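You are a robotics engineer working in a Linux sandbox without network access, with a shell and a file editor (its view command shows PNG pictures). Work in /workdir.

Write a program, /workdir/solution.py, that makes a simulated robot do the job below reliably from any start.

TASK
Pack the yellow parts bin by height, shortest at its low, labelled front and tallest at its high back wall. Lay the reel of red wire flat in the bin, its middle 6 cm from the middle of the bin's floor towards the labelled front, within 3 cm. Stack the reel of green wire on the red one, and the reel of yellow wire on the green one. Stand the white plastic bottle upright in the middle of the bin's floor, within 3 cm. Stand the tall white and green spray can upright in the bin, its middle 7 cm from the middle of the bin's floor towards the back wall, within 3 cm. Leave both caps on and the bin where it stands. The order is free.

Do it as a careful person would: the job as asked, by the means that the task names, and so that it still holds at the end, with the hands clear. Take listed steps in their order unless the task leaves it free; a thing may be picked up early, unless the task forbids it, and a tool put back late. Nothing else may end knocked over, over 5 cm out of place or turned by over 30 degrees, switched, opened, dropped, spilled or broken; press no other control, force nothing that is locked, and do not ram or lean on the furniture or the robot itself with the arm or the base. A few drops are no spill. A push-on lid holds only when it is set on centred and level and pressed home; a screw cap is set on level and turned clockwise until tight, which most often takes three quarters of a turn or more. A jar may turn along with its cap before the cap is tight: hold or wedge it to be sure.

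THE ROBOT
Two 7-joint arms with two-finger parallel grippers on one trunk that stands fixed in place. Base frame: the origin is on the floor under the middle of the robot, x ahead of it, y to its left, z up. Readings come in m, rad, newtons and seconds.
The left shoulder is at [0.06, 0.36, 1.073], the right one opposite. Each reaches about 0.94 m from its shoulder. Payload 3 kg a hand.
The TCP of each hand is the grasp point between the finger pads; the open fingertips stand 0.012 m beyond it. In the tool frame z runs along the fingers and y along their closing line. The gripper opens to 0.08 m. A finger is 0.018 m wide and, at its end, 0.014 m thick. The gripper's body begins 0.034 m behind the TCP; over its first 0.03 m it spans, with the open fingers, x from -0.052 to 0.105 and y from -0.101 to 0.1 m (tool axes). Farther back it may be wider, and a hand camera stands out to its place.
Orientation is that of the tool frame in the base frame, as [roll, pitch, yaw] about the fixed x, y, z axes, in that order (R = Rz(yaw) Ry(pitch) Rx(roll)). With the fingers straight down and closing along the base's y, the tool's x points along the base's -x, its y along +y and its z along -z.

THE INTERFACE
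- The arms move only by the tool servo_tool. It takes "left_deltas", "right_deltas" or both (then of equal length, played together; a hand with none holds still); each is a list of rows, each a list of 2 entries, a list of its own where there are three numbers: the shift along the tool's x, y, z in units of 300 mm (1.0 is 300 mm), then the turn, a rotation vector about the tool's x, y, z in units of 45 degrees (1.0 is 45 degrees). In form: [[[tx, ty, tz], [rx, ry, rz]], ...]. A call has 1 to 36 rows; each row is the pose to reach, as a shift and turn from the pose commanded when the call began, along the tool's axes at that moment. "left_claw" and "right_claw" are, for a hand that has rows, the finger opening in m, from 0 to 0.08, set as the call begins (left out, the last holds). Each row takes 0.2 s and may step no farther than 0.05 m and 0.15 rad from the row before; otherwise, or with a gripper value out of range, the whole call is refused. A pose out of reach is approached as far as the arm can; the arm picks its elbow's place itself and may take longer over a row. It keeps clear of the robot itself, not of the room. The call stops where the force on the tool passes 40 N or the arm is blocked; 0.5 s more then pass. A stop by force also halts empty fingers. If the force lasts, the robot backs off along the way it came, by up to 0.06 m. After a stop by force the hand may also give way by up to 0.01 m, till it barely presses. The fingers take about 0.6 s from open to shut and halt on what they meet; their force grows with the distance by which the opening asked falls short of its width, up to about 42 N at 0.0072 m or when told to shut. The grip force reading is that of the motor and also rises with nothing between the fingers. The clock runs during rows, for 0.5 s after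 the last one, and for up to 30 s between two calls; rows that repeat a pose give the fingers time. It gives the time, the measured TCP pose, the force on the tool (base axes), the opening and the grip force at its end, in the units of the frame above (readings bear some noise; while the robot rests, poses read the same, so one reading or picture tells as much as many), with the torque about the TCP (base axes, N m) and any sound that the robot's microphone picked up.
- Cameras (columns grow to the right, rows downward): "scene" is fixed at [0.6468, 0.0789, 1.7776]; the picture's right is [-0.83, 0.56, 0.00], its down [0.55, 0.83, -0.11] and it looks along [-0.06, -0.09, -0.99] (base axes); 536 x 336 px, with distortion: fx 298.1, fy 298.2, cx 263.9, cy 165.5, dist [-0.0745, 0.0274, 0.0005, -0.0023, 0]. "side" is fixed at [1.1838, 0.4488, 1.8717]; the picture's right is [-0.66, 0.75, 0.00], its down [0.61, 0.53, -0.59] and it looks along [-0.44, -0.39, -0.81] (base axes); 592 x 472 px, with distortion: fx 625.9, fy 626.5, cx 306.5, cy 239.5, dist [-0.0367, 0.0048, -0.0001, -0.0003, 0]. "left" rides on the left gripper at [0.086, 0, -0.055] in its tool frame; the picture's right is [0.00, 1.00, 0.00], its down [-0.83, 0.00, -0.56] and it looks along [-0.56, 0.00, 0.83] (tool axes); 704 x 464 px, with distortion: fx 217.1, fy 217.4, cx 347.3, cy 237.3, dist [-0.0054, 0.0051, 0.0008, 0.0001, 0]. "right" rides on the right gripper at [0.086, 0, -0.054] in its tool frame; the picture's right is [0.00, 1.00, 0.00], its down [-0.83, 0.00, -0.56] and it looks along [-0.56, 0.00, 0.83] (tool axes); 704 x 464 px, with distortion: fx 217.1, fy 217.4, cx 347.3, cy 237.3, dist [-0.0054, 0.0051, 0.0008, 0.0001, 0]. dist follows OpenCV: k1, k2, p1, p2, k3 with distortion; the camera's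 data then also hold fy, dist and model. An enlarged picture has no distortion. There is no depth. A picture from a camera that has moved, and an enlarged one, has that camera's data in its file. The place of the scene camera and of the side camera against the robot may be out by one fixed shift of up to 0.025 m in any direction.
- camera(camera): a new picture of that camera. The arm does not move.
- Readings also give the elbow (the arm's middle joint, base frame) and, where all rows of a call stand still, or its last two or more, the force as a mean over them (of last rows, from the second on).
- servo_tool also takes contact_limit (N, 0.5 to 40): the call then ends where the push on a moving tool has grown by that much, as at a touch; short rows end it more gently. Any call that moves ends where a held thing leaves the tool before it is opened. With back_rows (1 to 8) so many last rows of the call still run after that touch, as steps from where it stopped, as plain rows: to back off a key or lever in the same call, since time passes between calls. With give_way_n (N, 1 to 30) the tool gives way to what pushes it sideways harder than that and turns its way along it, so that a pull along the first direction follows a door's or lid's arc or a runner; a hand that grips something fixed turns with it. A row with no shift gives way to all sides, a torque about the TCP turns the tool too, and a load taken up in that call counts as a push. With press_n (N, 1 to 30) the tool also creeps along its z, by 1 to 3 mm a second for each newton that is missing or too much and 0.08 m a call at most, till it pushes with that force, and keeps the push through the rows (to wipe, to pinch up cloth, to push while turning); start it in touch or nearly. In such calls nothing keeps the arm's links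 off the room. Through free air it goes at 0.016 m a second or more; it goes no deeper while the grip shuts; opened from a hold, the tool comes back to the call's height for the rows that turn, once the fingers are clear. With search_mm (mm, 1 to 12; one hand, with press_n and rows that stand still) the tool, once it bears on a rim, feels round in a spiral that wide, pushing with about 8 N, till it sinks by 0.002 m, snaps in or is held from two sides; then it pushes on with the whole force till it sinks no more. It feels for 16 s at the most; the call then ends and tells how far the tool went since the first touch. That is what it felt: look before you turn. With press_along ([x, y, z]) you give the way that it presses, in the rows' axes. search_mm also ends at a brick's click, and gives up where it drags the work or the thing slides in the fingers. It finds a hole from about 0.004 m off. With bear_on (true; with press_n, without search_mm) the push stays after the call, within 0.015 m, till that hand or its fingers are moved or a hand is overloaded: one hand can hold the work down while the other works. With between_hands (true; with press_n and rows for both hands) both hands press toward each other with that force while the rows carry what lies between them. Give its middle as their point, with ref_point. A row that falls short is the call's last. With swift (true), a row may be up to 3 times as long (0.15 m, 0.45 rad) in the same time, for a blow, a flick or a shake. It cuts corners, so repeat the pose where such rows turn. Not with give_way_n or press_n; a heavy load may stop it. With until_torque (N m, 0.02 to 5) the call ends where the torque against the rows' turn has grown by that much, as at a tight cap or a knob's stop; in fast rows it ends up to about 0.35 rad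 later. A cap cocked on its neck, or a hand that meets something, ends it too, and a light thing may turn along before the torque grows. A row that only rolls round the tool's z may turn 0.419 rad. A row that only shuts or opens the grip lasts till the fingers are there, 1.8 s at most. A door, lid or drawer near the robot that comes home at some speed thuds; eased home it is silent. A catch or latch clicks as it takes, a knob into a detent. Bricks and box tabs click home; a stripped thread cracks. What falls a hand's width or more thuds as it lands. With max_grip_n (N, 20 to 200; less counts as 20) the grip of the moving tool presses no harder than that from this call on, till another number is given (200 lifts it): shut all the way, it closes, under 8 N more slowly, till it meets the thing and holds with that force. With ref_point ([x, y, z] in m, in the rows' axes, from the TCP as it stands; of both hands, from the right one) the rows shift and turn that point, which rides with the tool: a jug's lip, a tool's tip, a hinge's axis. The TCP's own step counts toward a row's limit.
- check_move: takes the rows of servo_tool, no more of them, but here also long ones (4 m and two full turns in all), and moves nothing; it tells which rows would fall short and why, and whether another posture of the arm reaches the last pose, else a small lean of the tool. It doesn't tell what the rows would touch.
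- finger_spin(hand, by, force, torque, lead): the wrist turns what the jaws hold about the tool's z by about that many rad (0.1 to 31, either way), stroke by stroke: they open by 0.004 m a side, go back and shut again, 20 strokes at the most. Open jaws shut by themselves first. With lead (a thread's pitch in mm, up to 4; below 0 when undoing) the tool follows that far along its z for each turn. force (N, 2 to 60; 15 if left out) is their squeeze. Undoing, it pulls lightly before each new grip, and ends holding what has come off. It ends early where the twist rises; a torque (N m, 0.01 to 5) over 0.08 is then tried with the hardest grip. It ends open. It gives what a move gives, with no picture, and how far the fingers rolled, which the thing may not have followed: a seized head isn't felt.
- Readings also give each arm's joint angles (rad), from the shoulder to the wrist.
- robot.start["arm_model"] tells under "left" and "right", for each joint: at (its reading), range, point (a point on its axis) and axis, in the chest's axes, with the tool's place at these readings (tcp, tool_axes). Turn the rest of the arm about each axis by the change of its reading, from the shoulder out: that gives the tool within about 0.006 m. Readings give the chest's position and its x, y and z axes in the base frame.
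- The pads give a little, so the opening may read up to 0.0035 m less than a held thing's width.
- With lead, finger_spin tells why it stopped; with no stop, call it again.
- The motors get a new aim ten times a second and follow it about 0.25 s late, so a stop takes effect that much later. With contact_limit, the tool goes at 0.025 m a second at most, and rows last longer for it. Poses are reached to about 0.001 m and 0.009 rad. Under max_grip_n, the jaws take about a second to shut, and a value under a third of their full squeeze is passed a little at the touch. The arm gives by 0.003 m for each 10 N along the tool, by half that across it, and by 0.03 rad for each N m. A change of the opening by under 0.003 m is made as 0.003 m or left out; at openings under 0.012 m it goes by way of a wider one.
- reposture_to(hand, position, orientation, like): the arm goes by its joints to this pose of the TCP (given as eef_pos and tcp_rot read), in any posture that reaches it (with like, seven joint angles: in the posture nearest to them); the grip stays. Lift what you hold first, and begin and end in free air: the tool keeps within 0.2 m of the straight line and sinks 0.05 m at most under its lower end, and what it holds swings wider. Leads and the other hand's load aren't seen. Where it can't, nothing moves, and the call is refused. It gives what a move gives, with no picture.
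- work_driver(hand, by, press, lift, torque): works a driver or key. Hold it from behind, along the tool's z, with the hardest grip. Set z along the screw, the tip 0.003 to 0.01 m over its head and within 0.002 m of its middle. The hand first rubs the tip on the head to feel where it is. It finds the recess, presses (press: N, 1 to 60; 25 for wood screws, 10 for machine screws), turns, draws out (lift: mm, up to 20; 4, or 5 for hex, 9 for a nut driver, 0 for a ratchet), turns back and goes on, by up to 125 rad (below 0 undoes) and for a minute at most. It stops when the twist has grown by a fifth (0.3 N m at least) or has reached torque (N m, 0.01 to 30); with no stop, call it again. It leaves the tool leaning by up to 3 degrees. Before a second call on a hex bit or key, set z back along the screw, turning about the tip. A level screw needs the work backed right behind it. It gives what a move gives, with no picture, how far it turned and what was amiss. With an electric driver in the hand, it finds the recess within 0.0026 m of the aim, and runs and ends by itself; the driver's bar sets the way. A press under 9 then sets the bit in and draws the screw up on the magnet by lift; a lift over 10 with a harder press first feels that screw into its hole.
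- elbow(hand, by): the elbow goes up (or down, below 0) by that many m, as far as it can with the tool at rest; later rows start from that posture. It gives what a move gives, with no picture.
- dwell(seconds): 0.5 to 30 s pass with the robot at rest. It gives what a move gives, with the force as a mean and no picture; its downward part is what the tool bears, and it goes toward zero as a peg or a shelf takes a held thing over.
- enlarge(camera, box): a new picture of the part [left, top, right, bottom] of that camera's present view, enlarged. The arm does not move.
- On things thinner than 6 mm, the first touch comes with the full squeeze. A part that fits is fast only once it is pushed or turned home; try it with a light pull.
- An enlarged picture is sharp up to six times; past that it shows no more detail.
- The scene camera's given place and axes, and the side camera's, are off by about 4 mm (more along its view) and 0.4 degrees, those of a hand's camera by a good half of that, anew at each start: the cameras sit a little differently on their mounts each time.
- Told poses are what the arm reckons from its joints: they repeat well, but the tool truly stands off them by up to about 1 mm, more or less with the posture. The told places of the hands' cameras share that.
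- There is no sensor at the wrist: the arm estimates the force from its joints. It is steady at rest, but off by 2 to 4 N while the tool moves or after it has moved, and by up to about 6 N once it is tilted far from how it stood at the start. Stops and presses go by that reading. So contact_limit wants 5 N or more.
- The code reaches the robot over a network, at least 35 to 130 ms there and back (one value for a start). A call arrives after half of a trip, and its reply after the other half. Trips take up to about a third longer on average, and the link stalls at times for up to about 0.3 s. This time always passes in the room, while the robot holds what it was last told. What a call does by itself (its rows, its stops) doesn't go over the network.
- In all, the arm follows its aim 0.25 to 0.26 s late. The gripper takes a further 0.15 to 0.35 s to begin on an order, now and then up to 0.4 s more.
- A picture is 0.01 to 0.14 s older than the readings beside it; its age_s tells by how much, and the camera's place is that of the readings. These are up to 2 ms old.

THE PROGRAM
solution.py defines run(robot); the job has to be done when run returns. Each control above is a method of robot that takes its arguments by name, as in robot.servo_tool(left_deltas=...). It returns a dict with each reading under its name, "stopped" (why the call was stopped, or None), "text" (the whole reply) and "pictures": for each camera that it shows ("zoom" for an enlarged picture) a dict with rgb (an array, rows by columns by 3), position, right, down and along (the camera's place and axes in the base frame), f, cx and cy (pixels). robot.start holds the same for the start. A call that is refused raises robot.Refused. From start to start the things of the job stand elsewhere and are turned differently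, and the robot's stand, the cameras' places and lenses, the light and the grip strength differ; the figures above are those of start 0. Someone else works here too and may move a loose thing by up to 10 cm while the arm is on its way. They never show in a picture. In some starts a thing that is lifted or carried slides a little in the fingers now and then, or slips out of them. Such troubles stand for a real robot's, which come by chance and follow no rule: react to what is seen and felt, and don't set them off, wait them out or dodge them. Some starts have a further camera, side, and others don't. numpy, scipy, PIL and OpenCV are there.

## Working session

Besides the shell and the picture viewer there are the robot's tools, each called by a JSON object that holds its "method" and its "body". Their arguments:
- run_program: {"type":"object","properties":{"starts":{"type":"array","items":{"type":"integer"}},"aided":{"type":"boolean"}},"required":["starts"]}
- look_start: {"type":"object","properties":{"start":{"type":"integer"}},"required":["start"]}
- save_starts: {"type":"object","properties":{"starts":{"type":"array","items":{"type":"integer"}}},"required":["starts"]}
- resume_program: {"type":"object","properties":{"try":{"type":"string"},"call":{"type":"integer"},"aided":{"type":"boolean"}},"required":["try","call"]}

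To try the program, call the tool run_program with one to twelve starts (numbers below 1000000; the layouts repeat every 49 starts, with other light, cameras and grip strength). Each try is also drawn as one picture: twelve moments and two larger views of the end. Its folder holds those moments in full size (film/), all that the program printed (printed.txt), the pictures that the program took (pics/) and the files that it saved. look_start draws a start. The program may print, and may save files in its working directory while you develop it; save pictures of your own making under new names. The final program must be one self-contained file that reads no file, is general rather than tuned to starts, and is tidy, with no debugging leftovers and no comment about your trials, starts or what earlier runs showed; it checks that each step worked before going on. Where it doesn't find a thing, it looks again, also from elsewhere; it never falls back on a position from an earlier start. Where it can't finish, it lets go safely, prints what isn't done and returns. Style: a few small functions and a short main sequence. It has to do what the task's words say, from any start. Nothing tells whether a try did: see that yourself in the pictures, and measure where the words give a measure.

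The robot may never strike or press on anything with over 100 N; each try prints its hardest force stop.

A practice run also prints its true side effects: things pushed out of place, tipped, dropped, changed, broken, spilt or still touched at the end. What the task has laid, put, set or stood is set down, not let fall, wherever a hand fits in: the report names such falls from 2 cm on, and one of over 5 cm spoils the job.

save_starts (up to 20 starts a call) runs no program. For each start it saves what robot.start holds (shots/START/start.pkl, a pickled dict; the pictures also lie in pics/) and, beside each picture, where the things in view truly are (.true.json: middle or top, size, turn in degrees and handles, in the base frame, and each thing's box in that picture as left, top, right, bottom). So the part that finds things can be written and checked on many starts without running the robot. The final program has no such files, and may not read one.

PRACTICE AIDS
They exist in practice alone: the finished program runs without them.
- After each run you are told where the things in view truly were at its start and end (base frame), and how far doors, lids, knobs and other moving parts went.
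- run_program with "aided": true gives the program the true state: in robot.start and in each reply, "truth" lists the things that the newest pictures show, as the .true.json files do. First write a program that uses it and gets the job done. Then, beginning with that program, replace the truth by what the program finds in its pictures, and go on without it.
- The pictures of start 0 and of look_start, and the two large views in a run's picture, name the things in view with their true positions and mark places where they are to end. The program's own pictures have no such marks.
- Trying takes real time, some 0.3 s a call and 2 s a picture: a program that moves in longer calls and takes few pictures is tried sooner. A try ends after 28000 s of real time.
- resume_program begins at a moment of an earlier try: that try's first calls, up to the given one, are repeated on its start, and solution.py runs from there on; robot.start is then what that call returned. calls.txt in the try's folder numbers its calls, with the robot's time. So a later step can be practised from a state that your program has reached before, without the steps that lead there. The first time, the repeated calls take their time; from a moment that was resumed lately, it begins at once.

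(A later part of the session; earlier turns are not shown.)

View /tmp/s39.png

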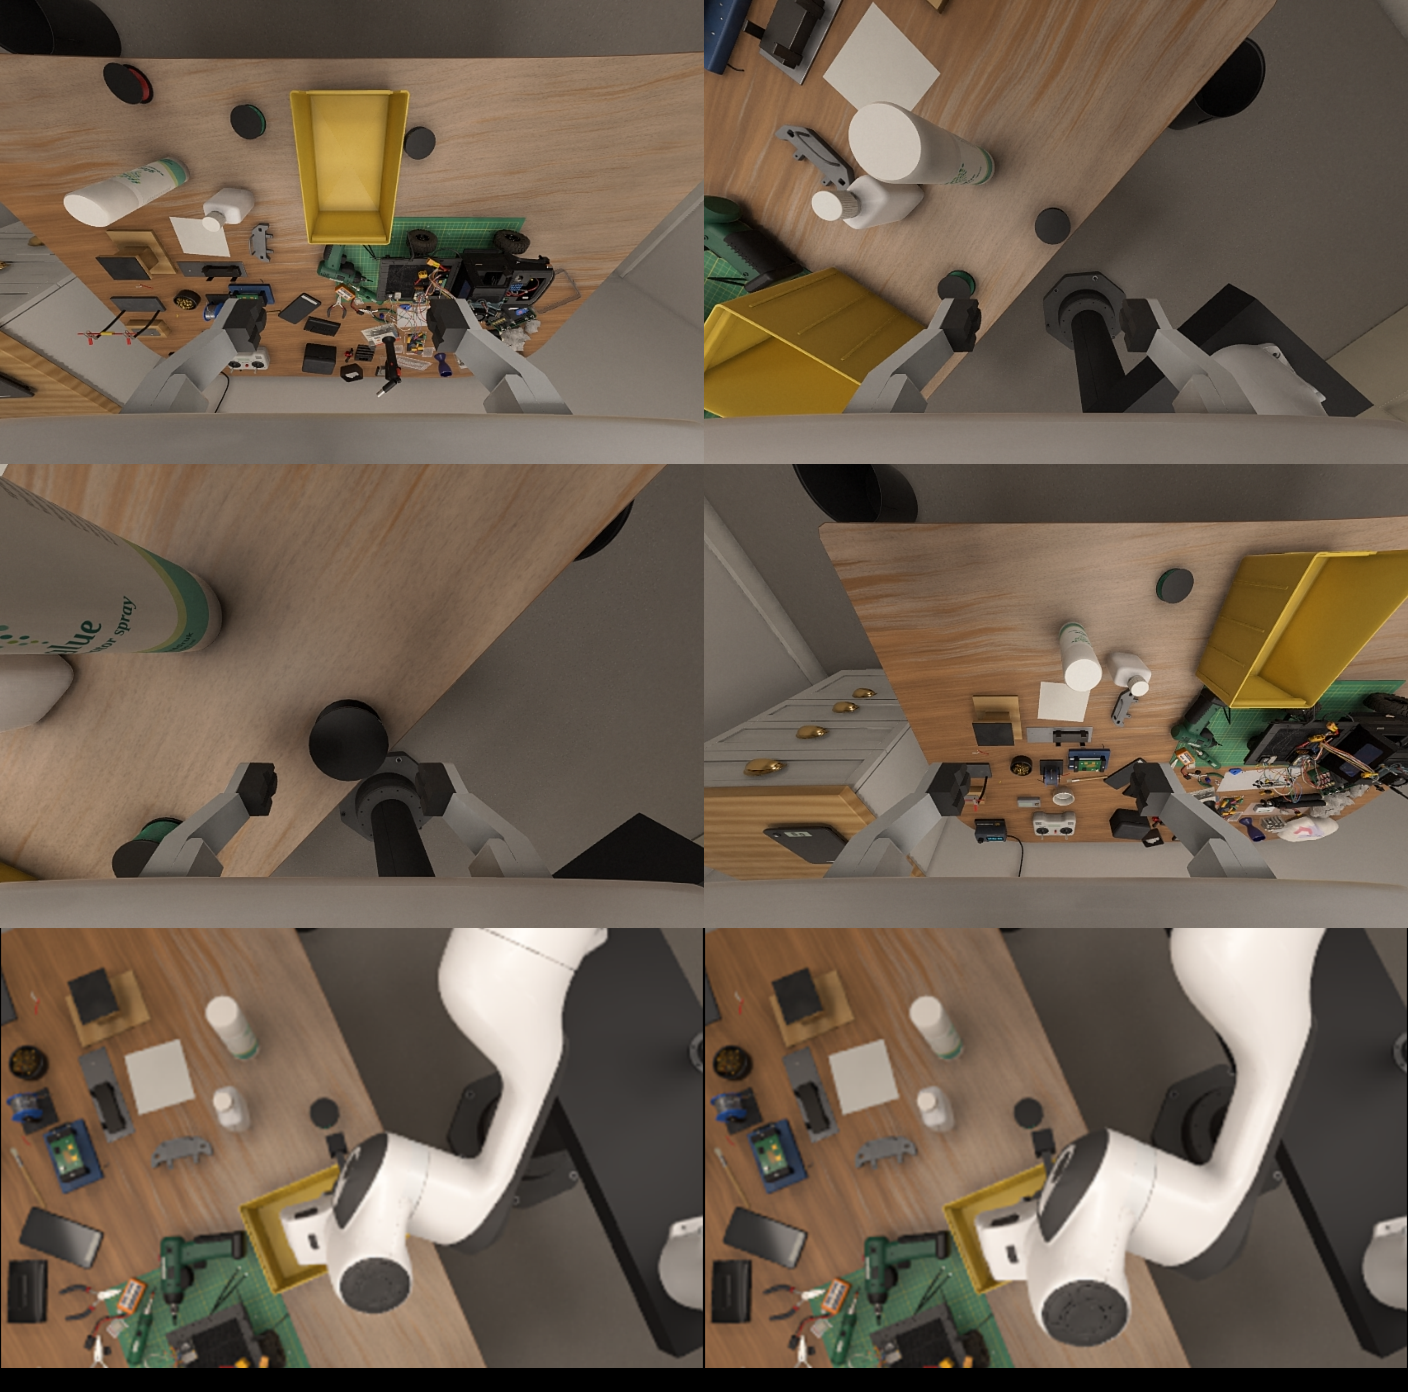

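```bash
cd /workdir; sed -n 1,420p solution.py
```

```text
"""Pack the parts bin by height: three stacked reels at its front, the bottle in its middle, the can at its back.

A thing's pose is (x, y, z, tip about x, tip about y, spin), taken at its middle.
A tool pose is (x, y, z, yaw, pitch); at yaw 0 and pitch 0 the fingers point down and the camera is on the robot's side.
"""
import copy
from collections import namedtuple
from contextlib import suppress
from itertools import combinations, islice

import cv2
import numpy as np
from scipy.ndimage import map_coordinates
from scipy.spatial import ConvexHull
from scipy.spatial.transform import Rotation

# Heights of the bench top, of the bin's floor and of an empty hand that clears everything.
BENCH = 0.76
FLOOR = BENCH + 0.004
TRAVEL = BENCH + 0.26
REELS = ("red reel", "green reel", "yellow reel")
ORDER = (*REELS, "bottle", "can")
MOST_MOVES = 25
# Where a thing may be gripped, along its axis from its middle, firmest first; and how wide it is there.
GRIPS = {**dict.fromkeys(REELS, (0.007, 0.013, 0.02)), "bottle": (0.0495,), "can": (0.0755,)}
CAN_BODY = 0.03
WIDTH = {**dict.fromkeys(REELS, 0.053), "bottle": 0.03, "can": 0.052}
# The hand's turns and slants that a grasp is chosen from.
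YAWS, PITCHES = np.radians(np.arange(0, 360, 10)), np.radians((-48, -33, -20, -10, 0, 10, 21, 33, 48))
# The least ratings for a thing to be still where it was, and to be found anew.
STILL_THERE = {**dict.fromkeys(REELS, 0.27), "bottle": 0.27, "can": 0.27, "bin": 0.17}
SURE = {**dict.fromkeys(REELS, 0.72), "bottle": 0.75, "can": 0.7, "bin": 0.6}

Move = namedtuple("Move", "name arm grip pick put goal")


class Stuck(Exception):
    """The job can't go on."""


# ---------------------------------------------------------------- shapes

def first(count, items):
    return list(islice(items, count))


def wrap(angle, period=2 * np.pi):
    return (angle + period / 2) % period - period / 2


def unit(vectors):
    return vectors / (np.linalg.norm(vectors, axis=-1, keepdims=True) + 1e-9)


def turn(yaw, pitch=0.0):
    return Rotation.from_euler("ZY", np.stack(np.broadcast_arrays(yaw, pitch), -1)).as_matrix()


def tool_axes(poses):
    return turn(poses[..., 3], np.pi + poses[..., 4])


def thing_axes(poses):
    return Rotation.from_rotvec(poses[..., 3:] * (1, 1, 0)).as_matrix() @ turn(poses[..., 5])


def box(x0, x1, y0, y1, z0, z1):
    return np.array([(x, y, z) for x in (x0, x1) for y in (y0, y1) for z in (z0, z1)])


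def ring(radius, z, half=(0, 0), sides=24):
    """A level circle, or with half a rectangle that has corners of this radius."""
    angles = (np.arange(sides) + 0.5) * 2 * np.pi / sides
    round_ = np.stack([np.cos(angles), np.sin(angles)], 1)
    return np.hstack([radius * round_ + np.sign(round_) * half, np.full((sides, 1), z)])


def drum(radius, z0, z1, half=(0, 0), sides=24):
    return np.vstack([ring(radius, z, half, sides) for z in (z0, z1)])


def slab(half_width, *profile):
    return np.array([(x, y, z) for x, z in profile for y in (-half_width, half_width)])


def skin(corners, spacing):
    """Points spread over a convex body's surface."""
    points = [corners]
    for a, b, c in corners[ConvexHull(corners).simplices]:
        n = int(np.linalg.norm([a - b, b - c, c - a], axis=1).max() / spacing * 1.5) + 2
        i, j = np.mgrid[0:1:n * 1j, 0:1:n * 1j].reshape(2, -1, 1)
        points.append((a + i * (b - a) + j * (c - a))[(i + j <= 1.001)[:, 0]])
    points = np.vstack(points)
    return points[np.unique(np.round(points / spacing), axis=0, return_index=True)[1]]


def edges(corners, spacing):
    """Samples along a convex body's edges: place, step along the edge and the normals of the two faces."""
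    hull, samples = ConvexHull(corners), []
    for face, (simplex, neighbours) in enumerate(zip(hull.simplices, hull.neighbors)):
        for opposite, other in enumerate(neighbours):
            normals = hull.equations[[face, other], :3]
            if face < other and normals[0] @ normals[1] < 0.9999:
                a, b = corners[np.delete(simplex, opposite)]
                n = int(np.linalg.norm(b - a) / spacing) + 1
                samples += [(a + (b - a) * (i + 0.5) / n, (b - a) / n, *normals) for i in range(n)]
    return np.array(samples)


class Shape:
    """A thing's convex parts, the tone in which it stands out, and marks: (tone, points, normals) of telling colour."""

    def __init__(self, parts, tone, marks=(), spacing=0.012):
        self.parts, self.tone, self.marks = parts, tone, marks
        self.corners = np.vstack(parts)
        self.height = np.ptp(self.corners[:, 2])
        self.skin = np.vstack([skin(part, 0.008) for part in parts])
        self.edges = np.vstack([edges(part, spacing) for part in parts]).transpose(1, 0, 2)


def band(tone, radius, heights, rise=0.0):
    points = np.vstack([ring(radius, z, sides=10) for z in heights])
    return tone, points, unit(points * (1, 1, 0) + (0, 0, rise * radius))


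def bin_wall(u0, u1, v0, v1, top):
    corners = box(u0, u1, v0, v1, 0, top)
    corners[:, :2] -= np.sign(corners[:, :2]) * 0.004 * (1 - corners[:, 2:] / 0.125)
    return corners - (0, 0, 0.0625)


def bottle_body(bottom):
    return np.vstack([drum(0.0105, bottom, 0.02, (0.01, 0.023), 16), ring(0.011, 0.031)])


def pile(name, below):
    """A reel with so many others under it."""
    return Shape([drum(0.027, -0.012 - 0.024 * below, 0.012)], "dark", [band(name.split()[0], 0.023, (-0.004, 0.004))])


# What the things look like.
PILES = {name: [pile(name, below) for below in range(3)] for name in REELS}
SHAPES = {name: PILES[name][0] for name in REELS}
SHAPES["can"] = Shape(
    [drum(0.0262, -0.0915, 0.0915), drum(0.0262, 0.09, 0.0915)],
    "white", [band("green", 0.026, (-0.075, -0.065)), band("bright", 0.018, (0.09,), 0.7)])
SHAPES["bottle"] = Shape(
    [bottle_body(-0.0585), bottle_body(0.017), drum(0.0155, 0.0405, 0.0595), drum(0.0155, 0.058, 0.0595)],
    "white", [band("bright", 0.009, (0.058,), 0.7), band("bright", 0.018, (0.02,), 0.7)])
SHAPES["bin"] = Shape(
    [bin_wall(-0.1175, 0.1175, 0.072, 0.075, 0.125), bin_wall(-0.1175, 0.1175, -0.075, -0.072, 0.125),
     bin_wall(0.1145, 0.1175, -0.075, 0.075, 0.125), bin_wall(-0.1175, -0.1145, -0.075, 0.075, 0.067)],
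    "yellow", [("yellow", box(0.111, 0.112, -0.03, 0.03, 0.035, 0.045), (-1, 0, 0))], 0.02)
# The bin as an obstacle: sides, back, front and the front's two posts.
BIN_WALLS = [box(*sides, 0, top) - (0, 0, 0.0625) for *sides, top in (
    (-0.1175, 0.1175, 0.07, 0.075, 0.125), (-0.1175, 0.1175, -0.075, -0.07, 0.125),
    (0.1085, 0.1175, -0.075, 0.075, 0.125), (-0.1175, -0.1115, -0.075, 0.075, 0.065),
    (-0.118, -0.114, 0.061, 0.075, 0.125), (-0.118, -0.114, -0.075, -0.061, 0.125))]

# The hand in tool axes: fingertips, finger, palm, and the palm with its side box, wrist, camera and camera bracket.
TIP = np.vstack([box(-0.009, 0.009, 0.04, 0.0493, -0.005, -0.005),
                 box(-0.0068, 0.0068, 0.04, 0.05, 0.0107, 0.0107)])[::2]
FINGERTIPS = Shape([TIP, TIP * (1, -1, 1)], "dark", spacing=0.002)
FINGER = np.vstack([box(-0.009, 0.009, 0, 0.014, 0.012, -0.006), box(-0.012, 0.014, 0.008, 0.032, -0.03, -0.036)])
PALM = np.vstack([box(-0.017, 0.017, -0.097, 0.097, -0.034, -0.04), box(-0.021, 0.021, -0.103, 0.103, -0.046, -0.11),
                  drum(0.032, -0.092, -0.107, sides=12)])
HAND = np.vstack([skin(part, 0.006) for part in (
    PALM, box(-0.052, -0.028, -0.017, 0.017, -0.045, -0.083),
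    np.vstack([drum(0.044, -0.109, -0.17, sides=16), box(-0.033, 0.033, -0.088, 0.088, -0.113, -0.14)]),
    slab(0.02, (0.097, -0.049), (0.112, -0.071), (0.091, -0.086), (0.076, -0.064)),
    slab(0.008, (0.028, -0.089), (0.033, -0.101), (0.08, -0.067), (0.085, -0.079)))])
FINGER_SKIN = skin(FINGER, 0.004)


def both_fingers(points, gap):
    return [(points + (0, gap / 2, 0)) * (1, side, 1) for side in (1, -1)]


def hand_points(gap):
    return np.vstack([HAND, *both_fingers(FINGER_SKIN, gap)])


def carried(points, tool):
    return points @ tool_axes(tool).T + tool[:3]


def raised(pose, by):
    return pose + by * (np.arange(len(pose)) == 2)


def placed(points, pose):
    return points @ thing_axes(pose).T + pose[:3]


def upright(x, y, z, spin=0.0):
    return np.array([x, y, z, 0, 0, spin])


def tilt(pose):
    return np.hypot(pose[3], pose[4])


def tipped_to(pose, angle):
    return pose * np.repeat([1, angle / tilt(pose), 1], (3, 2, 1))


def heading(pose):
    """The way that a tipped thing's top points."""
    return np.arctan2(-pose[3], pose[4])


def shape_at(name, pose):
    """What shows of a thing; a reel makes one outline with those that it lies on."""
    return PILES[name][min(int((pose[2] - BENCH) / 0.024), 2)] if name in REELS and not tilt(pose) else SHAPES[name]


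def in_front(corners, point, eye):
    """Whether a convex body is on the eye's side of a point."""
    planes = ConvexHull(corners).equations
    return planes[(planes @ (*point, 1)).argmax()] @ (*eye, 1) < 0


def prisms(name, pose):
    """A thing as upright prisms: x, y, yaw, half length, half width, corner radius, top."""
    yaw = heading(pose) if tilt(pose) else pose[5]
    found = []
    for part in BIN_WALLS if name == "bin" else SHAPES[name].parts:
        corners = placed(part, pose) @ turn(yaw)
        low, high = corners.min(0), corners.max(0)
        a, b, _ = (high - low) / 2
        radius = min(a, b) if abs(a - b) < 0.002 and not tilt(pose) else min(a, b, 0.005)
        found.append((*(turn(yaw) @ (low + high) / 2)[:2], yaw, a, b, radius, high[2]))
    return found


def gaps(points, blocks):
    """How far each point is beside each prism, and how far above it."""
    x, y, yaw, a, b, radius, top = np.reshape(blocks, (-1, 7)).T[..., None]
    dx, dy = points[:, 0] - x, points[:, 1] - y
    u = np.maximum(np.abs(dx * np.cos(yaw) + dy * np.sin(yaw)) - a + radius, 0)
    v = np.maximum(np.abs(dy * np.cos(yaw) - dx * np.sin(yaw)) - b + radius, 0)
    return np.sqrt(u * u + v * v) - radius, points[:, 2] - top


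def distance(points, blocks):
    beside, above = np.maximum(gaps(points, blocks), 0)
    return np.sqrt((beside * beside + above * above).min(initial=1))


def overlap(one, other):
    """Whether two (name, pose) claim the same space."""
    for (name, pose), (rival, there) in ((one, other), (other, one)):
        core = placed(np.outer(np.linspace(-0.5, 0.5, 5), (0, 0, SHAPES[name].height - 0.024)), pose)
        x, y, z = ((core - there[:3]) @ thing_axes(there)).T
        if ((np.hypot(x, y) < 0.035) & (np.abs(z) < SHAPES[rival].height / 2 + 0.004)).any():
            return True
    return False


# ---------------------------------------------------------------- vision

class View:
    """A hand camera's picture as maps of tones."""

    def __init__(self, picture):
        self.place = np.array(picture["position"])
        fx, fy = picture["f"], picture.get("fy", picture["f"])
        self.lens = np.array([[fx, 0, picture["cx"]], [0, fy, picture["cy"]], [0, 0, 1]])
        self.matrix = self.lens @ np.array([picture[axis] for axis in ("right", "down", "along")])
        rgb = cv2.undistort(picture["rgb"], self.lens, np.array(picture.get("dist", np.zeros(5)), float))
        rgb = cv2.GaussianBlur(rgb.astype(np.float32), (0, 0), 0.7) + 15
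        # The grey palm along the picture's lower edge gives the white balance.
        palm = np.median(rgb[-30:-5, 250:450], (0, 1))
        gains = palm.mean() / palm / np.percentile(rgb[::4, ::4, 0], 75)
        red, green, blue = (rgb * gains.astype(np.float32)).transpose(2, 0, 1)
        self.tones = {"dark": -1.5 * (red + green), "white": 7 * blue / red + 0.7 * blue,
                      "bright": np.minimum(8 * blue / red - 6.4, 3 * blue - 1.8),
                      "yellow": 2.3 - 3 * blue / np.minimum(red, green),
                      "red": 3.2 - 4 * green / red, "green": 4.8 - 5 * red / green}

    def without(self, bodies):
        """This view, blank where these convex bodies show."""
        blank, view = np.zeros(self.tones["dark"].shape, np.uint8), copy.copy(self)
        for corners in bodies:
            cv2.fillConvexPoly(blank, cv2.convexHull(self.pixels(corners).astype(np.int32)), 1)
        blank = np.where(cv2.dilate(blank, np.ones((9, 9))), np.nan, 0).astype(np.float32)
        view.tones = {name: tone + blank for name, tone in self.tones.items()}
        return view

    def pixels(self, points):
        rays = (points - self.place) @ self.matrix.T
        return rays[..., :2] / np.maximum(rays[..., 2:], 0.01)

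    def sample(self, tone, points):
        return map_coordinates(self.tones[tone], self.pixels(points).T[::-1], order=1, cval=np.nan)


def outline(shape, poses, view, width):
    """For each pose: the share of a shape's outline that shows contrast, and the share that is in view."""
    axes, n = thing_axes(poses), len(poses)
    eyes = np.einsum("nij,ni->nj", axes, view.place - poses[:, :3])
    points, steps, one, other = shape.edges
    facing = [eyes @ normals.T > (points * normals).sum(1) for normals in (one, other)]
    i, k = np.nonzero(facing[0] != facing[1])
    across = np.cross(steps[k], unit(points[k] - eyes[i])) * np.where(facing[0][i, k], 1, -1)[:, None]
    across *= np.sign((across * (one + other)[k]).sum(1, keepdims=True))
    weight = np.linalg.norm(across, axis=1)
    weight /= np.bincount(i, weight, n)[i]
    spots = np.einsum("nij,nj->ni", axes[i], points[k]) + poses[i, :3]
    reach = np.linalg.norm(spots - view.place, axis=1, keepdims=True) * width / view.lens[0, 0]
    out = np.einsum("nij,nj->ni", axes[i], unit(across)) * reach
    contrast = view.sample(shape.tone, spots - out) - view.sample(shape.tone, spots + out)
    seen = np.isfinite(contrast)
    return np.bincount(i, weight * np.tanh(np.nan_to_num(contrast).clip(-0.2)), n), np.bincount(i, weight * seen, n)


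def colouring(mark, poses, view):
    """For each pose, how much of a mark shows its tone where it faces the camera."""
    tone, points, normals = mark
    axes = thing_axes(poses)
    eyes = np.einsum("nij,ni->nj", axes, view.place - poses[:, :3])
    i, k = np.nonzero((unit(eyes[:, None] - points) * normals).sum(2) > 0.35)
    shade = view.sample(tone, np.einsum("nij,nj->ni", axes[i], points[k]) + poses[i, :3])
    return np.bincount(i, np.nan_to_num(shade).clip(0, 1), len(poses)) / (np.bincount(i, None, len(poses)) + 0.5)


def rate(shape, poses, views, width=1.5, colour=0.0):
    """How well the pictures bear out these poses of a shape."""
    contrast, seen = np.sum([outline(shape, poses, view, width) for view in views], 0)
    rating = contrast / (0.8 * seen + 0.2 * len(views))
    for mark in shape.marks if colour else ():
        shares = np.sort([colouring(mark, poses, view) for view in views], 0)
        rating += colour * shares[-2:].mean(0) / len(shape.marks)
    return rating


def refine(shape, start, spread, views, pull=0.0, rounds=10, count=120):
    """The best pose near start; spread tells how far each of its numbers may be off, and pull what that costs."""
    random = np.random.default_rng(0)
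    pose, poses = start, start + spread * random.standard_normal((count, 6))
    for width in np.geomspace(4, 1.5, rounds):
        cost = pull * (((poses - start) / (spread + 1e-6)) ** 2).sum(1) - rate(shape, poses, views, width)
        best = poses[np.argsort(cost)[:count // 8]]
        offsets, pose = best - 0.7 * best.mean(0) - 0.3 * pose, best.mean(0)
        poses = pose + 1.2 * random.standard_normal((count, len(best))) @ offsets / np.sqrt(len(best))
    return pose


def freedom(name, size, tipped):
    """The spread of a search: shifts of this size, and such turns as show on the thing."""
    spin = {"bin": 8, "bottle": 40}.get(name, 0)
    return size * np.array([1, 1, tipped, 20 * tipped, 20 * tipped, spin])


def resting(name, tips, step):
    """Poses all over the bench in which a thing, tipped by one of these angles, may have come to rest."""
    spins = {"bin": np.arange(0, 6.2, np.pi / 12), "bottle": np.arange(0, 3, np.pi / (2 if tips[0] else 4))}
    ways = np.arange(0, 6.2, np.pi / 8) if tips[0] else [0]
    turns = [(0, 0, 0, -tip * np.sin(way), tip * np.cos(way), way + spin)
             for tip in tips for way in ways for spin in spins.get(name, [0])]
    lifts = [BENCH - placed(SHAPES[name].corners, np.array(pose))[:, 2].min() for pose in turns]
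    grid = np.mgrid[0.48:1:step, -0.7:0.65:step].reshape(2, -1).T
    return np.array([(x, y, z, *pose[3:]) for pose, z in zip(turns, lifts) for x, y in grid])


def candidates(name, poses, views):
    """These poses from the most promising on, going by the two views that show each best, without near repeats."""
    wide, parts = 10 if name == "bin" else 5, np.array_split(poses, len(poses) // 500 + 1)
    promise = [np.concatenate([rate(SHAPES[name], part, [view], wide, 0.3) for part in parts]) for view in views]
    promise = np.sort(promise, 0)[-2:].sum(0)
    while promise.max() > 0:
        best = poses[promise.argmax()]
        promise[(np.abs(poses - best) < (0.03, 0.03, 0.01, 0.5, 0.5, 1)).all(1)] = 0
        yield best


# ---------------------------------------------------------------- arms

class Arm:
    """One arm: its camera, its kinematics and its moves."""

    def __init__(self, robot, hand, readings):
        self.robot, self.hand, self.readings = robot, hand, readings
        model = robot.start["arm_model"][hand]
        chest, origin = np.array(robot.start["chest axes"]).T, np.array(robot.start["chest position"])
        self.rest, self.limits = np.array(model["at"]), np.array(model["range"])
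        self.points, self.axes = model["point"] @ chest.T + origin, model["axis"] @ chest.T
        self.tcp, self.tool = chest @ model["tcp"] + origin, chest @ np.transpose(model["tool_axes"])
        self.shoulder, self.side = self.points[0], np.sign(self.points[0, 1])
        self.camera_shift = self.calibrate(robot.start["pictures"][hand])

    def read(self, what):
        return np.array(self.readings[f"{self.hand}_{what}"])

    def frame(self):
        return self.read("eef_pos"), Rotation.from_euler("xyz", self.read("tcp_rot")).as_matrix()

    def pose(self):
        place, axes = self.frame()
        yaw = np.arctan2(-axes[0, 1], axes[1, 1])
        return np.array([*place, yaw, np.arctan2(axes[2, 0], -axes[2, 2])])

    def calibrate(self, picture):
        """How far the camera sits off its told place, from where it sees the open fingertips."""
        place, axes = self.frame()
        own = {axis: picture[axis] @ axes for axis in ("right", "down", "along")}
        view = View({**picture, **own, "position": (picture["position"] - place) @ axes})
        return -refine(FINGERTIPS, np.zeros(6), np.repeat([0.003, 0], 3), [view], rounds=14, count=200)[:3]

    def look(self):
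        """A new view from this hand's camera, blank where the hand itself shows."""
        picture = self.robot.camera(camera=self.hand)["pictures"][self.hand]
        place, axes = self.frame()
        hidden = [part @ axes.T + place for part in (PALM[:16], *both_fingers(FINGER, self.read("finger_gap")))]
        return View({**picture, "position": picture["position"] + axes @ self.camera_shift}).without(hidden)

    def forward(self, joints):
        """For sets of joint angles: the tool's place and axes, and each joint's axis and place."""
        spin, shift, axes, points = np.tile(np.eye(3), (len(joints), 1, 1)), 0, [], []
        for axis, point, angle in zip(self.axes, self.points, (joints - self.rest).T):
```

```bash
cd /workdir; sed -n 420,961p solution.py | head -c 29000
```

```text
        for axis, point, angle in zip(self.axes, self.points, (joints - self.rest).T):
            axes.append(spin @ axis)
            points.append(spin @ point + shift)
            spin = spin @ Rotation.from_rotvec(angle[:, None] * axis).as_matrix()
            shift = points[-1] - spin @ point
        return spin @ self.tcp + shift, spin @ self.tool, np.stack(axes, 1), np.stack(points, 1)

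    def bearing(self, places):
        return np.arctan2(places[..., 1] - self.shoulder[1], places[..., 0] - self.shoulder[0])

    def solve(self, poses):
        """For tool poses: whether they are reached with room to spare, the joint angles and the joints' places."""
        low, high = self.limits[:, 0] + 0.08, self.limits[:, 1] - 0.08
        low[3] = 0.7
        swing, middle = self.bearing(poses) - self.bearing(self.tcp), self.limits[6].mean()
        twist = poses[:, 3] - np.arctan2(-self.tool[0, 1], self.tool[1, 1]) - swing
        joints = np.tile(self.rest, (len(poses), 1))
        joints[:, 0] += np.sign(self.axes[0, 2]) * swing
        joints[:, 6] = middle + wrap(self.rest[6] + np.sign(self.axes[6, 2]) * twist - middle)
        for _ in range(20):
            place, tool, axes, points = self.forward(joints)
            twist = Rotation.from_matrix(tool_axes(poses) @ tool.transpose(0, 2, 1)).as_rotvec()
            error = np.hstack([poses[:, :3] - place, 0.3 * twist])
            jacobian = np.concatenate([np.cross(axes, place[:, None] - points), 0.3 * axes], 2)
            square = jacobian.transpose(0, 2, 1) @ jacobian + 4e-4 * np.eye(6)
            step = (jacobian @ np.linalg.solve(square, error[..., None]))[..., 0]
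            joints = (joints + step / np.maximum(1, np.abs(step).max(1, keepdims=True) / 0.4)).clip(low, high)
        spare = (np.abs(joints[:, 2]) < 0.7) & (np.abs(joints[:, 6] - middle) < np.ptp(self.limits[6]) / 2 - 0.25)
        return spare & (np.linalg.norm(error, axis=1) < 0.001), joints, points

    def line(self, start, goal, roll=None):
        """Poses from start to goal, turning the way that the last joint (now at roll) allows and staying in reach."""
        goal = np.array(goal, float)
        before, after = self.solve(np.array([start, goal]))[1][:, 6]
        spin = np.sign(self.axes[6, 2]) * (after - (before if roll is None else roll))
        spin += self.bearing(goal) - self.bearing(start)
        goal[3] = start[3] + spin + wrap(goal[3] - start[3] - spin)
        count = int(max(np.linalg.norm(goal[:3] - start[:3]) / 0.01, np.hypot(*(goal - start)[3:]) / 0.05)) + 2
        poses = np.linspace(start, goal, count)
        wrists = poses[:, :3] - 0.207 * tool_axes(poses)[:, :, 2] - self.shoulder
        reach = np.linalg.norm(wrists, axis=1)
        excess = np.maximum(reach - np.maximum(0.77, np.linspace(reach[0], reach[-1], count)), 0)
        poses[:, :2] -= wrists[:, :2] * (excess / reach)[:, None]
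        return poses

    def servo(self, rows, claw=None, **options):
        options[f"{self.hand}_deltas"] = np.reshape(rows, (-1, 2, 3)).tolist()
        if claw is not None:
            options[f"{self.hand}_claw"] = float(min(claw, 0.08))
        self.readings.update(self.robot.servo_tool(**options))
        return not self.readings["stopped"]

    def follow(self, poses, step=0.045, **options):
        """Pass through tool poses in even rows; False if the arm was stopped or fell short."""
        while len(poses):
            place, axes = self.frame()
            turns = Rotation.from_matrix(axes.T @ tool_axes(poses)).as_rotvec()
            way = np.vstack([np.zeros(6), np.hstack([(poses[:, :3] - place) @ axes, turns])])
            strides = np.linalg.norm(np.diff(way, axis=0).reshape(-1, 2, 3), axis=2)
            rows = np.append(0, np.cumsum((strides / (step, 0.135)).max(1)))
            end = max(np.searchsorted(rows, 22) - 1, 1)
            marks = np.linspace(0, rows[end], int(rows[end]) + 2)[1:]
            way = np.transpose([np.interp(marks, rows, column) for column in way.T]) / np.repeat([0.3, np.pi / 4], 3)
            if not self.servo(way, **options) or np.linalg.norm(self.pose()[:3] - poses[end - 1, :3]) > 0.008:
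                return False
            poses = poses[end:]
        return True

    def move(self, goal, **options):
        return self.follow(self.line(self.pose(), goal, self.read("joint angles")[6])[1:], **options)

    def rise(self, height):
        pose = self.pose()
        return pose[2] > height - 0.005 or self.move(raised(pose, height - pose[2]))

    def fly(self, goal, claw=0.08):
        """Take the empty hand to a high pose, over everything on the bench."""
        if abs(self.read("joint angles")[2]) > 0.7:
            self.park()
        return self.rise(TRAVEL) and self.move(goal, claw=claw)

    def park(self):
        """Go out of the way, and there undo the twist that the upper arm gathers as it works."""
        goal = np.array([0.42, self.side * 0.45, 1.12, 0, 0])
        parked = np.linalg.norm(self.pose()[:3] - goal[:3]) < 0.01 or self.rise(TRAVEL) and self.move(goal)
        if parked and abs(self.read("joint angles")[2]) > 0.35:
            posture = self.solve(goal[None])[1][0].tolist()
            with suppress(self.robot.Refused):
                self.readings.update(self.robot.reposture_to(
                    hand=self.hand, position=goal[:3].tolist(), orientation=[np.pi, 0, np.pi], like=posture))

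    def fingers(self, gap):
        self.servo(np.zeros((4, 6)), claw=gap)

    def holds(self, name):
        return abs(self.read("finger_gap") - WIDTH[name]) < 0.005

    def let_go(self):
        """Lower whatever is still held till it bears, and release it."""
        if self.read("grip_force") > 10:
            pose = self.pose()
            self.move(raised(pose, BENCH + 0.015 - pose[2]), step=0.004, contact_limit=7)
            self.fingers(self.read("finger_gap") + 0.009)


# ---------------------------------------------------------------- where things are

def all_sure(names, found):
    return set(names) <= {name for rating, name, _ in found if rating > SURE[name]}


class Bench:
    """The poses of the job's things, and the pictures that they were last all seen in."""

    def __init__(self, poses, views):
        self.poses, self.views = poses, views

    def changed(self, changes):
        """The bench as it would be with things in these poses (None: gone)."""
        return Bench({name: pose for name, pose in {**self.poses, **changes}.items() if pose is not None}, self.views)

    def blocks(self, *without):
        return [block for name, pose in self.poses.items() if name not in without for block in prisms(name, pose)]

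    def in_bin(self, along, across):
        return placed(np.array([along, across, 0]), self.poses["bin"])[:2]

    def bin_place(self, pose):
        """A place from the middle of the bin: towards its back wall, and across."""
        return ((pose[:3] - self.poses["bin"][:3]) @ thing_axes(self.poses["bin"]))[:2]

    def inside(self, pose):
        return "bin" in self.poses and (np.abs(self.bin_place(pose)) < (0.11, 0.07)).all()

    def settled(self, name, pose):
        """A pose made exact where it is nearly upright (on the bench, in the bin or on reels) or nearly lying."""
        if name in REELS and tilt(pose) > 2:
            pose = tipped_to(pose, tilt(pose) - np.pi)
        ground = FLOOR if name != "bin" and self.inside(pose) else BENCH
        if tilt(pose) < 0.3:
            ground += SHAPES[name].height / 2
            layers = np.round((pose[2] - ground) / 0.024).clip(0, 2 * (name in REELS))
            return upright(*pose[:2], ground + 0.024 * layers, pose[5])
        if abs(tilt(pose) - np.pi / 2) < 0.35 and not self.inside(pose):
            pose = tipped_to(pose, np.pi / 2)
            return raised(pose, ground - placed(SHAPES[name].corners, pose)[:, 2].min())
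        return pose

    def showing(self, name, pose, views, share=0.45):
        """The views that show that much of a thing at this pose, blank where other things hide it."""
        parts = [placed(part, there) for other, there in self.poses.items() if name != other and name != "bin"
                 for part in SHAPES[other].parts]
        views = [view.without([part for part in parts if in_front(part, pose[:3], view.place)]) for view in views]
        return [view for view in views if outline(shape_at(name, pose), pose[None], view, 1.5)[1][0] > share]

    def sighting(self, name, views):
        """A thing's pose as these views have it, if it is still about where it was."""
        old = self.poses[name]
        shape, spread = shape_at(name, old), freedom(name, 0.005, tilt(old) > 0)
        spread[2] = 0.005 * (len(views) > 1 and name in REELS)
        pose = refine(shape, old, spread, views, 0.005)
        near = np.linalg.norm(pose[:2] - old[:2]) < 0.015 and abs(pose[2] - old[2]) < 0.011
        return self.settled(name, pose) if near and rate(shape, pose[None], views)[0] > STILL_THERE[name] else None

    def covered(self, name, pose):
        """Whether a reel that was here still bears another."""
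        return any(np.linalg.norm(self.poses[other][:3] - raised(pose, 0.024)[:3]) < 0.02 for other in REELS
                   if name in REELS and other != name and other in self.poses)

    def is_free(self, name, pose):
        return not any(overlap((name, pose), thing) for thing in self.poses.items() if thing[0] != "bin")

    def search(self, names, tips, last):
        """Look all over the bench for things of one shape: (rating, name, pose) of what might be them."""
        kind, found = names[0], []
        poses = resting(kind, tips, 0.03 if kind == "bin" else 0.02 if tips[0] else 0.015)
        starts = first(20, (pose for pose in candidates(kind, poses, self.views) if self.is_free(kind, pose)))
        for name in set(REELS) & set(last) if kind in REELS else ():
            starts += [raised(last[name], by) for by in (0, 0.024)]
        for start in starts:
            views = self.showing(kind, start, self.views)
            if len(views) > 1:
                spread = freedom(kind, 0.008, tilt(start) > 0)
                pose = self.settled(kind, refine(shape_at(kind, start), start, spread, views))
                for name in names:
                    rating = rate(shape_at(name, pose), pose[None], views, colour=0.5)[0]
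                    found.append((rating - 0.05 * (tilt(pose) > 0), name, pose))
        return found

    def confirmed(self, name):
        """A thing's pose if the survey shows it where it was; the finer, earlier pose is kept if the two agree."""
        old = self.poses[name]
        views = self.showing(name, old, self.views)
        pose = self.sighting(name, views) if len(views) > 1 else None
        return old if pose is not None and np.abs(pose - old)[:3].max() < 0.008 and not tilt(pose) + tilt(old) else pose

    def update(self, views, doubted=()):
        """Confirm each thing at its place, and search for those that are not there. Gives the ones not found."""
        last, self.views = self.poses, views
        self.poses = {name: pose for name, pose in last.items() if name not in doubted}
        kept = {name: self.confirmed(name) for name in self.poses}
        self.poses = {name: pose for name, pose in kept.items() if pose is not None}
        for group in (("bin",), ("can",), ("bottle",), REELS):
            self.infer(last)
            names = [name for name in group if name not in self.poses]
            found = self.search(names, [0], last) if names else []
            if names and group != ("bin",) and (last or not all_sure(names, found)):
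                found += self.search(names, [np.pi / 2, 0.6], {})
            for rating, name, pose in sorted(found, key=lambda item: -item[0]):
                if name not in self.poses and rating > SURE[name] and (name == "bin" or self.is_free(name, pose)):
                    self.poses[name] = pose
                    self.infer(last)
        return [name for name in ("bin", *ORDER) if name not in self.poses]

    def infer(self, last):
        """Keep the reels that are hidden under another."""
        for name in reversed(REELS):
            if name in last and name not in self.poses and self.covered(name, last[name]):
                self.poses[name] = last[name]

    def unchanged(self, view, target):
        """Check the target and the loose things that one picture shows well, and take the target's pose from it."""
        for name, old in self.poses.items():
            loose = not self.inside(old) and np.linalg.norm(old[:3] - view.place) > 0.15
            views = self.showing(name, old, [view], 0.4 if name == target else 0.8) if name == target or loose else []
            pose = self.sighting(name, views) if views else old
            if pose is None:
                return False
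            if name == target:
                self.poses[name] = pose
        return True

    def goals(self, name):
        """The poses in which a thing may be put in the bin, best first."""
        if name in REELS[1:]:
            lower = self.poses[ORDER[ORDER.index(name) - 1]]
            shifts = [(0, 0), (0.005, 0), (0, 0.005), (0, -0.005)]
            return [upright(*self.in_bin(*self.bin_place(lower) + shift), lower[2] + 0.024) for shift in shifts]
        places = {"red reel": [(-0.051, 0.014), (-0.051, -0.014)], "bottle": [(0.009, 0), (0.017, 0)],
                  "can": [(0.072, 0), (0.078, 0)]}[name]
        return [upright(*self.in_bin(*place), FLOOR + SHAPES[name].height / 2) for place in places]

    def in_place(self, name):
        """Whether a thing is where the task wants it."""
        pose, index = self.poses[name], ORDER.index(name)
        if name in REELS[1:]:
            lower = self.poses[ORDER[index - 1]]
            near = np.linalg.norm(pose[:3] - raised(lower, 0.024)[:3]) < 0.012
        else:
            along = {"red reel": -0.06, "bottle": 0, "can": 0.07}[name]
            on_floor = pose[2] < FLOOR + SHAPES[name].height / 2 + 0.01
            near = on_floor and np.linalg.norm(self.bin_place(pose) - (along, 0)) < 0.025
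        return near and not tilt(pose)

    def spare_spots(self, name, *gone):
        """Poses on bare wood with room round them, those on the thing's way to the bin first."""
        blocks, ends, spots = self.blocks(name, *gone), np.array([self.poses[name], self.poses["bin"]]), []
        patch = np.vstack([ring(radius, 0, sides=12) for radius in (0.02, 0.04, 0.065)])
        for spot in np.mgrid[0.5:0.85:0.02, -0.55:0.55:0.02, BENCH:BENCH + 1].reshape(3, -1).T:
            wood = np.sum([np.abs(view.sample("yellow", patch + spot) - 0.1) < 0.55 for view in self.views], 0) >= 2
            room = distance(spot[None], blocks)
            if room > 0.045 and (wood | (gaps(patch + spot, self.blocks())[0].min(0) < 0.012)).all():
                spots.append((0.3 * np.linalg.norm(ends[:, :2] - spot[:2], axis=1).sum() - min(room, 0.1), *spot[:2]))
        spread = [ends[0]]
        for _, x, y in sorted(spots):
            if all(np.hypot(x - other[0], y - other[1]) > 0.05 for other in spread):
                spread.append(upright(x, y, BENCH + SHAPES[name].height / 2))
        return spread[1:21]


# ---------------------------------------------------------------- planning

def comfort(arm, poses, gap, blocks, least):
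    """Tool poses' merits, by the room round hand and forearm and the arm's ease (-inf: won't do), and wrist rolls."""
    hand, merit = hand_points(gap), np.full(len(poses), -np.inf)
    reached, joints, points = arm.solve(poses)
    for i in np.flatnonzero(reached):
        body = carried(hand, poses[i])
        forearm = np.vstack([np.linspace(2.07 * points[i, 6] - 1.07 * poses[i, :3], points[i, 5], 4),
                             np.linspace(points[i, 5], points[i, 3], 8)])
        room = min(distance(body, blocks), 2 * (body[:, 2].min() - BENCH) + 0.005,
                   distance(forearm, blocks) - 0.058, forearm[:, 2].min() - BENCH - 0.07)
        if room > least:
            overhang = body[body[:, 2] < BENCH + 0.15, 0].max(initial=poses[i, 0]) - poses[i, 0]
            merit[i] = 0.01 * np.log(min(room, 0.02)) - 0.01 * max(1.1 - joints[i, 3], 0) - 0.06 * overhang
    return merit, joints[:, 6]


def grips(bench, name):
    """Where to grip a thing, firmest first; below 0, a reel on its edge is to be laid on its other face."""
    pose = bench.poses[name]
    usual = GRIPS[name] if bench.inside(pose) else GRIPS[name][:2]
    if tilt(pose) < 1 or name == "bottle":
        return usual
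    return [CAN_BODY] if name == "can" else [side * grip for grip in usual for side in (1, -1)]


def grasps(pose, grip):
    """Tool poses that grip a thing, each with the pitch at which the thing then stands upright."""
    yaws, pitches = np.reshape(np.meshgrid(YAWS, PITCHES), (2, -1))
    standing = np.round(pitches - (tilt(pose) - np.pi * (grip < 0)) * np.cos(yaws), 2)
    keep = (tilt(pose) * np.abs(np.sin(yaws)) < 0.2) & (np.abs(standing) < 1.65)
    point = placed(np.array([0, 0, grip]), pose)
    return np.array([(*point, yaw + heading(pose), pitch) for yaw, pitch in zip(yaws, pitches)])[keep], standing[keep]


def set_downs(bench, goals, grip, pitch):
    """Tool poses that bring a thing to these goals, and each one's goal by number."""
    yaws = YAWS + bench.poses["bin"][5]
    poses = []
    for goal in goals:
        # The hand meets the bin's walls before a reel is quite down on its floor.
        short = 0.018 * (bench.inside(goal) and goal[2] < FLOOR + 0.02)
        poses += [(*goal[:2], goal[2] + abs(grip) + short, yaw, pitch) for yaw in yaws]
    return np.array(poses), np.repeat(np.arange(len(goals)), len(yaws))


def slack(move):
    """How far a thing could slide down in the fingers and still be held."""
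    return SHAPES[move.name].height / 2 - abs(move.grip) + 0.012


def carry_path(bench, move, roll=None):
    """The way from pick to over put, no higher than hand and load need to clear things."""
    # A tall load that slid out has to land well under the fingers, or they would push it over.
    ground = BENCH + (0.005 if move.name in REELS else 0.025)
    sagged = raised(bench.poses[move.name], -slack(move))
    load = (placed(SHAPES[move.name].skin, sagged) - move.pick[:3]) @ tool_axes(move.pick)
    points, blocks = np.vstack([hand_points(WIDTH[move.name]), load]), bench.blocks(move.name)
    poses = move.arm.line(raised(move.pick, 0.02), raised(move.put, slack(move) + 0.005), roll)
    for pose in poses:
        body = carried(points, pose)
        beside, above = gaps(body, blocks)
        pose[2] += max(0.01 - above[beside < 0.022].min(initial=1), ground - body[:, 2].min(), 0)
    strides = np.linalg.norm(np.diff(poses, axis=0) * (1, 1, 0, 0.1, 0.1), axis=1)
    travelled = np.append(0, np.cumsum(strides))
    poses[:, 2] = (poses[:, 2] - 2 * np.abs(travelled - travelled[:, None])).max(1)
    return poses


def is_reachable(bench, move):
    ends = [raised(end, max(TRAVEL - end[2], 0.05)) for end in (move.pick, move.put)]
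    return move.arm.solve(np.vstack([carry_path(bench, move)[::3], ends]))[0].all()


class Planner:
    """Chooses moves. Each mishap adds some chance to the choice, so that a bad grasp isn't taken every time."""

    def __init__(self, arms):
        self.arms, self.mishaps, self.random = arms, 0, np.random.default_rng(0)

    def options(self, bench, name, goals, arm, grip):
        """Some good moves for one arm and grip, with their merits."""
        pose, blocks = bench.poses[name], bench.blocks(name)
        picks, standing = grasps(pose, grip)
        take, before = comfort(arm, picks, WIDTH[name] + 0.016, blocks, 0.004)
        take += 0.001 * min(self.mishaps, 5) * self.random.standard_normal(len(picks))
        take -= 0.05 * max(-arm.side * pose[1], 0)
        for pitch in np.unique(standing[np.isfinite(take)]):
            puts, ranks = set_downs(bench, goals, grip, pitch)
            if distance(carried(HAND, puts[0]), prisms(name, goals[0])) < 0.001 and name == "can":
                continue
            leave, after = comfort(arm, puts, WIDTH[name] + 0.009, blocks, 0.001)
            merit = np.where(standing == pitch, take - 0.006 * pitch ** 2, -np.inf)[:, None] + leave - 0.002 * ranks
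            merit -= 0.002 * np.abs(after - before[:, None])
            spins = pose[5] + puts[:, 3] - picks[:, 3:4]
            if name == "bottle" and bench.inside(goals[0]):
                skew = np.abs(wrap(spins - bench.poses["bin"][5], np.pi))
                merit -= np.where(skew < 0.3, 0.02 * skew, np.inf)
            for i, j in zip(*np.unravel_index(np.argsort(-merit, None)[:40:8], merit.shape)):
                if np.isfinite(merit[i, j]):
                    goal = upright(*goals[ranks[j]][:3], spins[i, j])
                    yield merit[i, j], Move(name, arm, grip, picks[i], puts[j], goal)

    def move(self, bench, name, goals):
        """The best move that brings a thing to one of these goals, or None."""
        core = SHAPES[name].skin * (0.8, 0.8, 1)
        goals = [goal for goal in goals if distance(placed(core, raised(goal, 0.006)), bench.blocks(name)) > 0]
        for grip in grips(bench, name) if goals else ():
            options = [option for arm in self.arms for option in self.options(bench, name, goals, arm, grip)]
            for _, move in sorted(options, key=lambda option: -option[0]):
                if is_reachable(bench, move):
                    return move
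        return None

    def packing(self, bench, name, halts=()):
        """A move into the bin, or else to one of these halts."""
        return self.move(bench, name, bench.goals(name)) or self.move(bench, name, halts)

    def making_way(self, bench, name):
        """A move after which a thing can be packed: of things out of the bin, of itself, or of its neighbours."""
        for other in reversed(ORDER[ORDER.index(name) + 1:]):
            if bench.inside(bench.poses[other]):
                return self.move(bench, other, bench.spare_spots(other)[:6])
        near = sorted((other for other in ORDER if other != name and not bench.inside(bench.poses[other])),
                      key=lambda other: np.linalg.norm(bench.poses[other][:2] - bench.poses[name][:2]))
        for others in [(), *combinations(near, 1), *combinations(near[:3], 2)]:
            cleared = bench.changed(dict.fromkeys(others))
            spots = bench.spare_spots(name, *others)
            halts = first(3, (spot for spot in spots if self.packing(cleared.changed({name: spot}), name)))
            move = self.packing(cleared, name, halts)
            if move and others:
                spots = (spot for spot in bench.spare_spots(others[0])
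                         if self.packing(cleared.changed({others[0]: spot}), name, halts))
                move = self.move(bench, others[0], first(3, spots))
            if move:
                return move
        return None


# ---------------------------------------------------------------- the job

class Job:
    """Looks, plans and moves one thing at a time, and looks again wherever a step didn't work."""

    def __init__(self, robot):
        readings = dict(robot.start)
        self.arms = [Arm(robot, hand, readings) for hand in ("right", "left")]
        self.bench, self.planner, self.fallen = Bench({}, []), Planner(self.arms), set()

    def survey(self, *doubted):
        """Look the bench over with both hands, again from elsewhere while something is missing."""
        last = dict(self.bench.poses)
        for x, shift, z in ((0.63, 0, 1.15), (0.7, 0.06, 1.08), (0.56, -0.06, 1.08), (0.63, 0, 1.15)):
            views = []
            for y in (0.4, 0.14):
                for arm in self.arms:
                    arm.fly([x, arm.side * y + shift, z, 0, 0])
                views += [arm.look() for arm in self.arms]
            if "bin" in last:
                views.append(self.look_into_bin(last["bin"], z))
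            missing = self.bench.update(views, doubted)
            if not missing:
                return
            self.bench.poses, doubted = {**last, **self.bench.poses}, missing
        raise Stuck(f"I can't find the {' or the '.join(missing)}")

    def look_into_bin(self, pose, height):
        """A view from straight over the bin, whose walls hide its floor from the sides."""
        arm, other = sorted(self.arms, key=lambda arm: -arm.side * pose[1])
        other.park()
        arm.fly([pose[0] - 0.03, pose[1], height, 0, 0])
        return arm.look()

    def approach(self, move):
        """Bring the open fingers round a thing, looking on the way; False if it isn't there or the way is blocked."""
        arm, pick = move.arm, move.pick
        for other in self.arms:
            if other is not arm:
                other.park()
        if not arm.fly(raised(pick, max(TRAVEL - pick[2], 0.08)), WIDTH[move.name] + 0.016):
            return False
        for height in (0.05, 0):
            if not self.bench.unchanged(arm.look(), move.name):
                return False
            pick = np.array([*placed(np.array([0, 0, move.grip]), self.bench.poses[move.name]), *pick[3:]])
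            shifted = np.linalg.norm((pick - move.pick)[:3]) > 0.009
            if shifted or not arm.move(raised(pick, height), step=0.01, contact_limit=9):
                return False
        return True

    def carry(self, move):
        """Take a held thing to its goal and lower it till it bears; False if it is lost or meets something."""
        arm = move.arm
        if not arm.follow(carry_path(self.bench, move, arm.read("joint angles")[6]), step=0.02):
            return False
        for _ in range(2):
            if arm.holds(move.name) and arm.pose()[2] > move.put[2] + 0.004:
                arm.move(raised(move.put, -0.006), step=0.004, contact_limit=7)
        return arm.holds(move.name) and arm.pose()[2] < move.put[2] + slack(move) + 0.003

    def put_back(self, move):
        """Return a held thing to where it was taken from."""
        arm = move.arm
        height = max(arm.pose()[2], FLOOR + 0.16 + SHAPES[move.name].height / 2 + move.grip)
        if arm.rise(height) and arm.move(raised(move.pick, height - move.pick[2])):
            arm.move(raised(move.pick, -0.004), step=0.004, contact_limit=9)

    def transfer(self, move):
        """Carry out a move; False where something came between."""
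        name, arm = move.name, move.arm
        if not self.approach(move):
            return False
        move = move._replace(pick=arm.pose())
        arm.fingers(0)
        gripped = arm.holds(name)
        if gripped and name == "can" and name in self.fallen and not tilt(self.bench.poses[name]):
            # A fall can unseat the cap, which the can is lifted by: press it home.
            arm.move(raised(move.pick, -0.025), step=0.002, contact_limit=24)
        arrived = gripped and self.carry(move)
        if gripped and not arrived and arm.holds(name):
            self.put_back(move)
        if gripped and not arm.holds(name):
            self.fallen.add(name)
        arm.fingers(WIDTH[name] + 0.009)
        if not arrived:
            return False
        self.fallen.discard(name)
        self.bench.poses[name] = move.goal
        return arm.rise(max(TRAVEL, move.put[2] + 0.08)) and self.bench.unchanged(arm.look(), name)

    def next_move(self):
        """What to do next, or None when all is in place. What fell into place is set down anew if it can be gripped."""
        for name in ORDER:
            done = self.bench.in_place(name)
            move = self.planner.packing(self.bench, name) if name in self.fallen or not done else None
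            if not move and not done:
                move = self.planner.making_way(self.bench, name)
                if not move:
                    raise Stuck(f"the hand can't get at the {name}")
            if move:
                return move
            self.fallen.discard(name)
        return None

    def undone(self):
        return [name for name in ORDER if len(self.bench.poses) < len(SHAPES) or not self.bench.in_place(name)]

    def pack(self):
        """Move things until a survey shows them all in place."""
        for _ in range(MOST_MOVES):
            move = self.next_move()
            if not move:
                self.survey()
                if not self.undone():
                    return
            elif not self.transfer(move):
                self.planner.mishaps += 1
                self.survey(*self.fallen & {move.name})


def run(robot):
    job = Job(robot)
    try:
        job.survey()
        job.pack()
    except (Stuck, robot.Refused) as reason:
        print(f"Stopped: {reason}")
    for arm in job.arms:
        arm.let_go()
        arm.park()
    print(f"Not done: {', '.join(job.undone())}" if job.undone() else "The bin is packed.")
```

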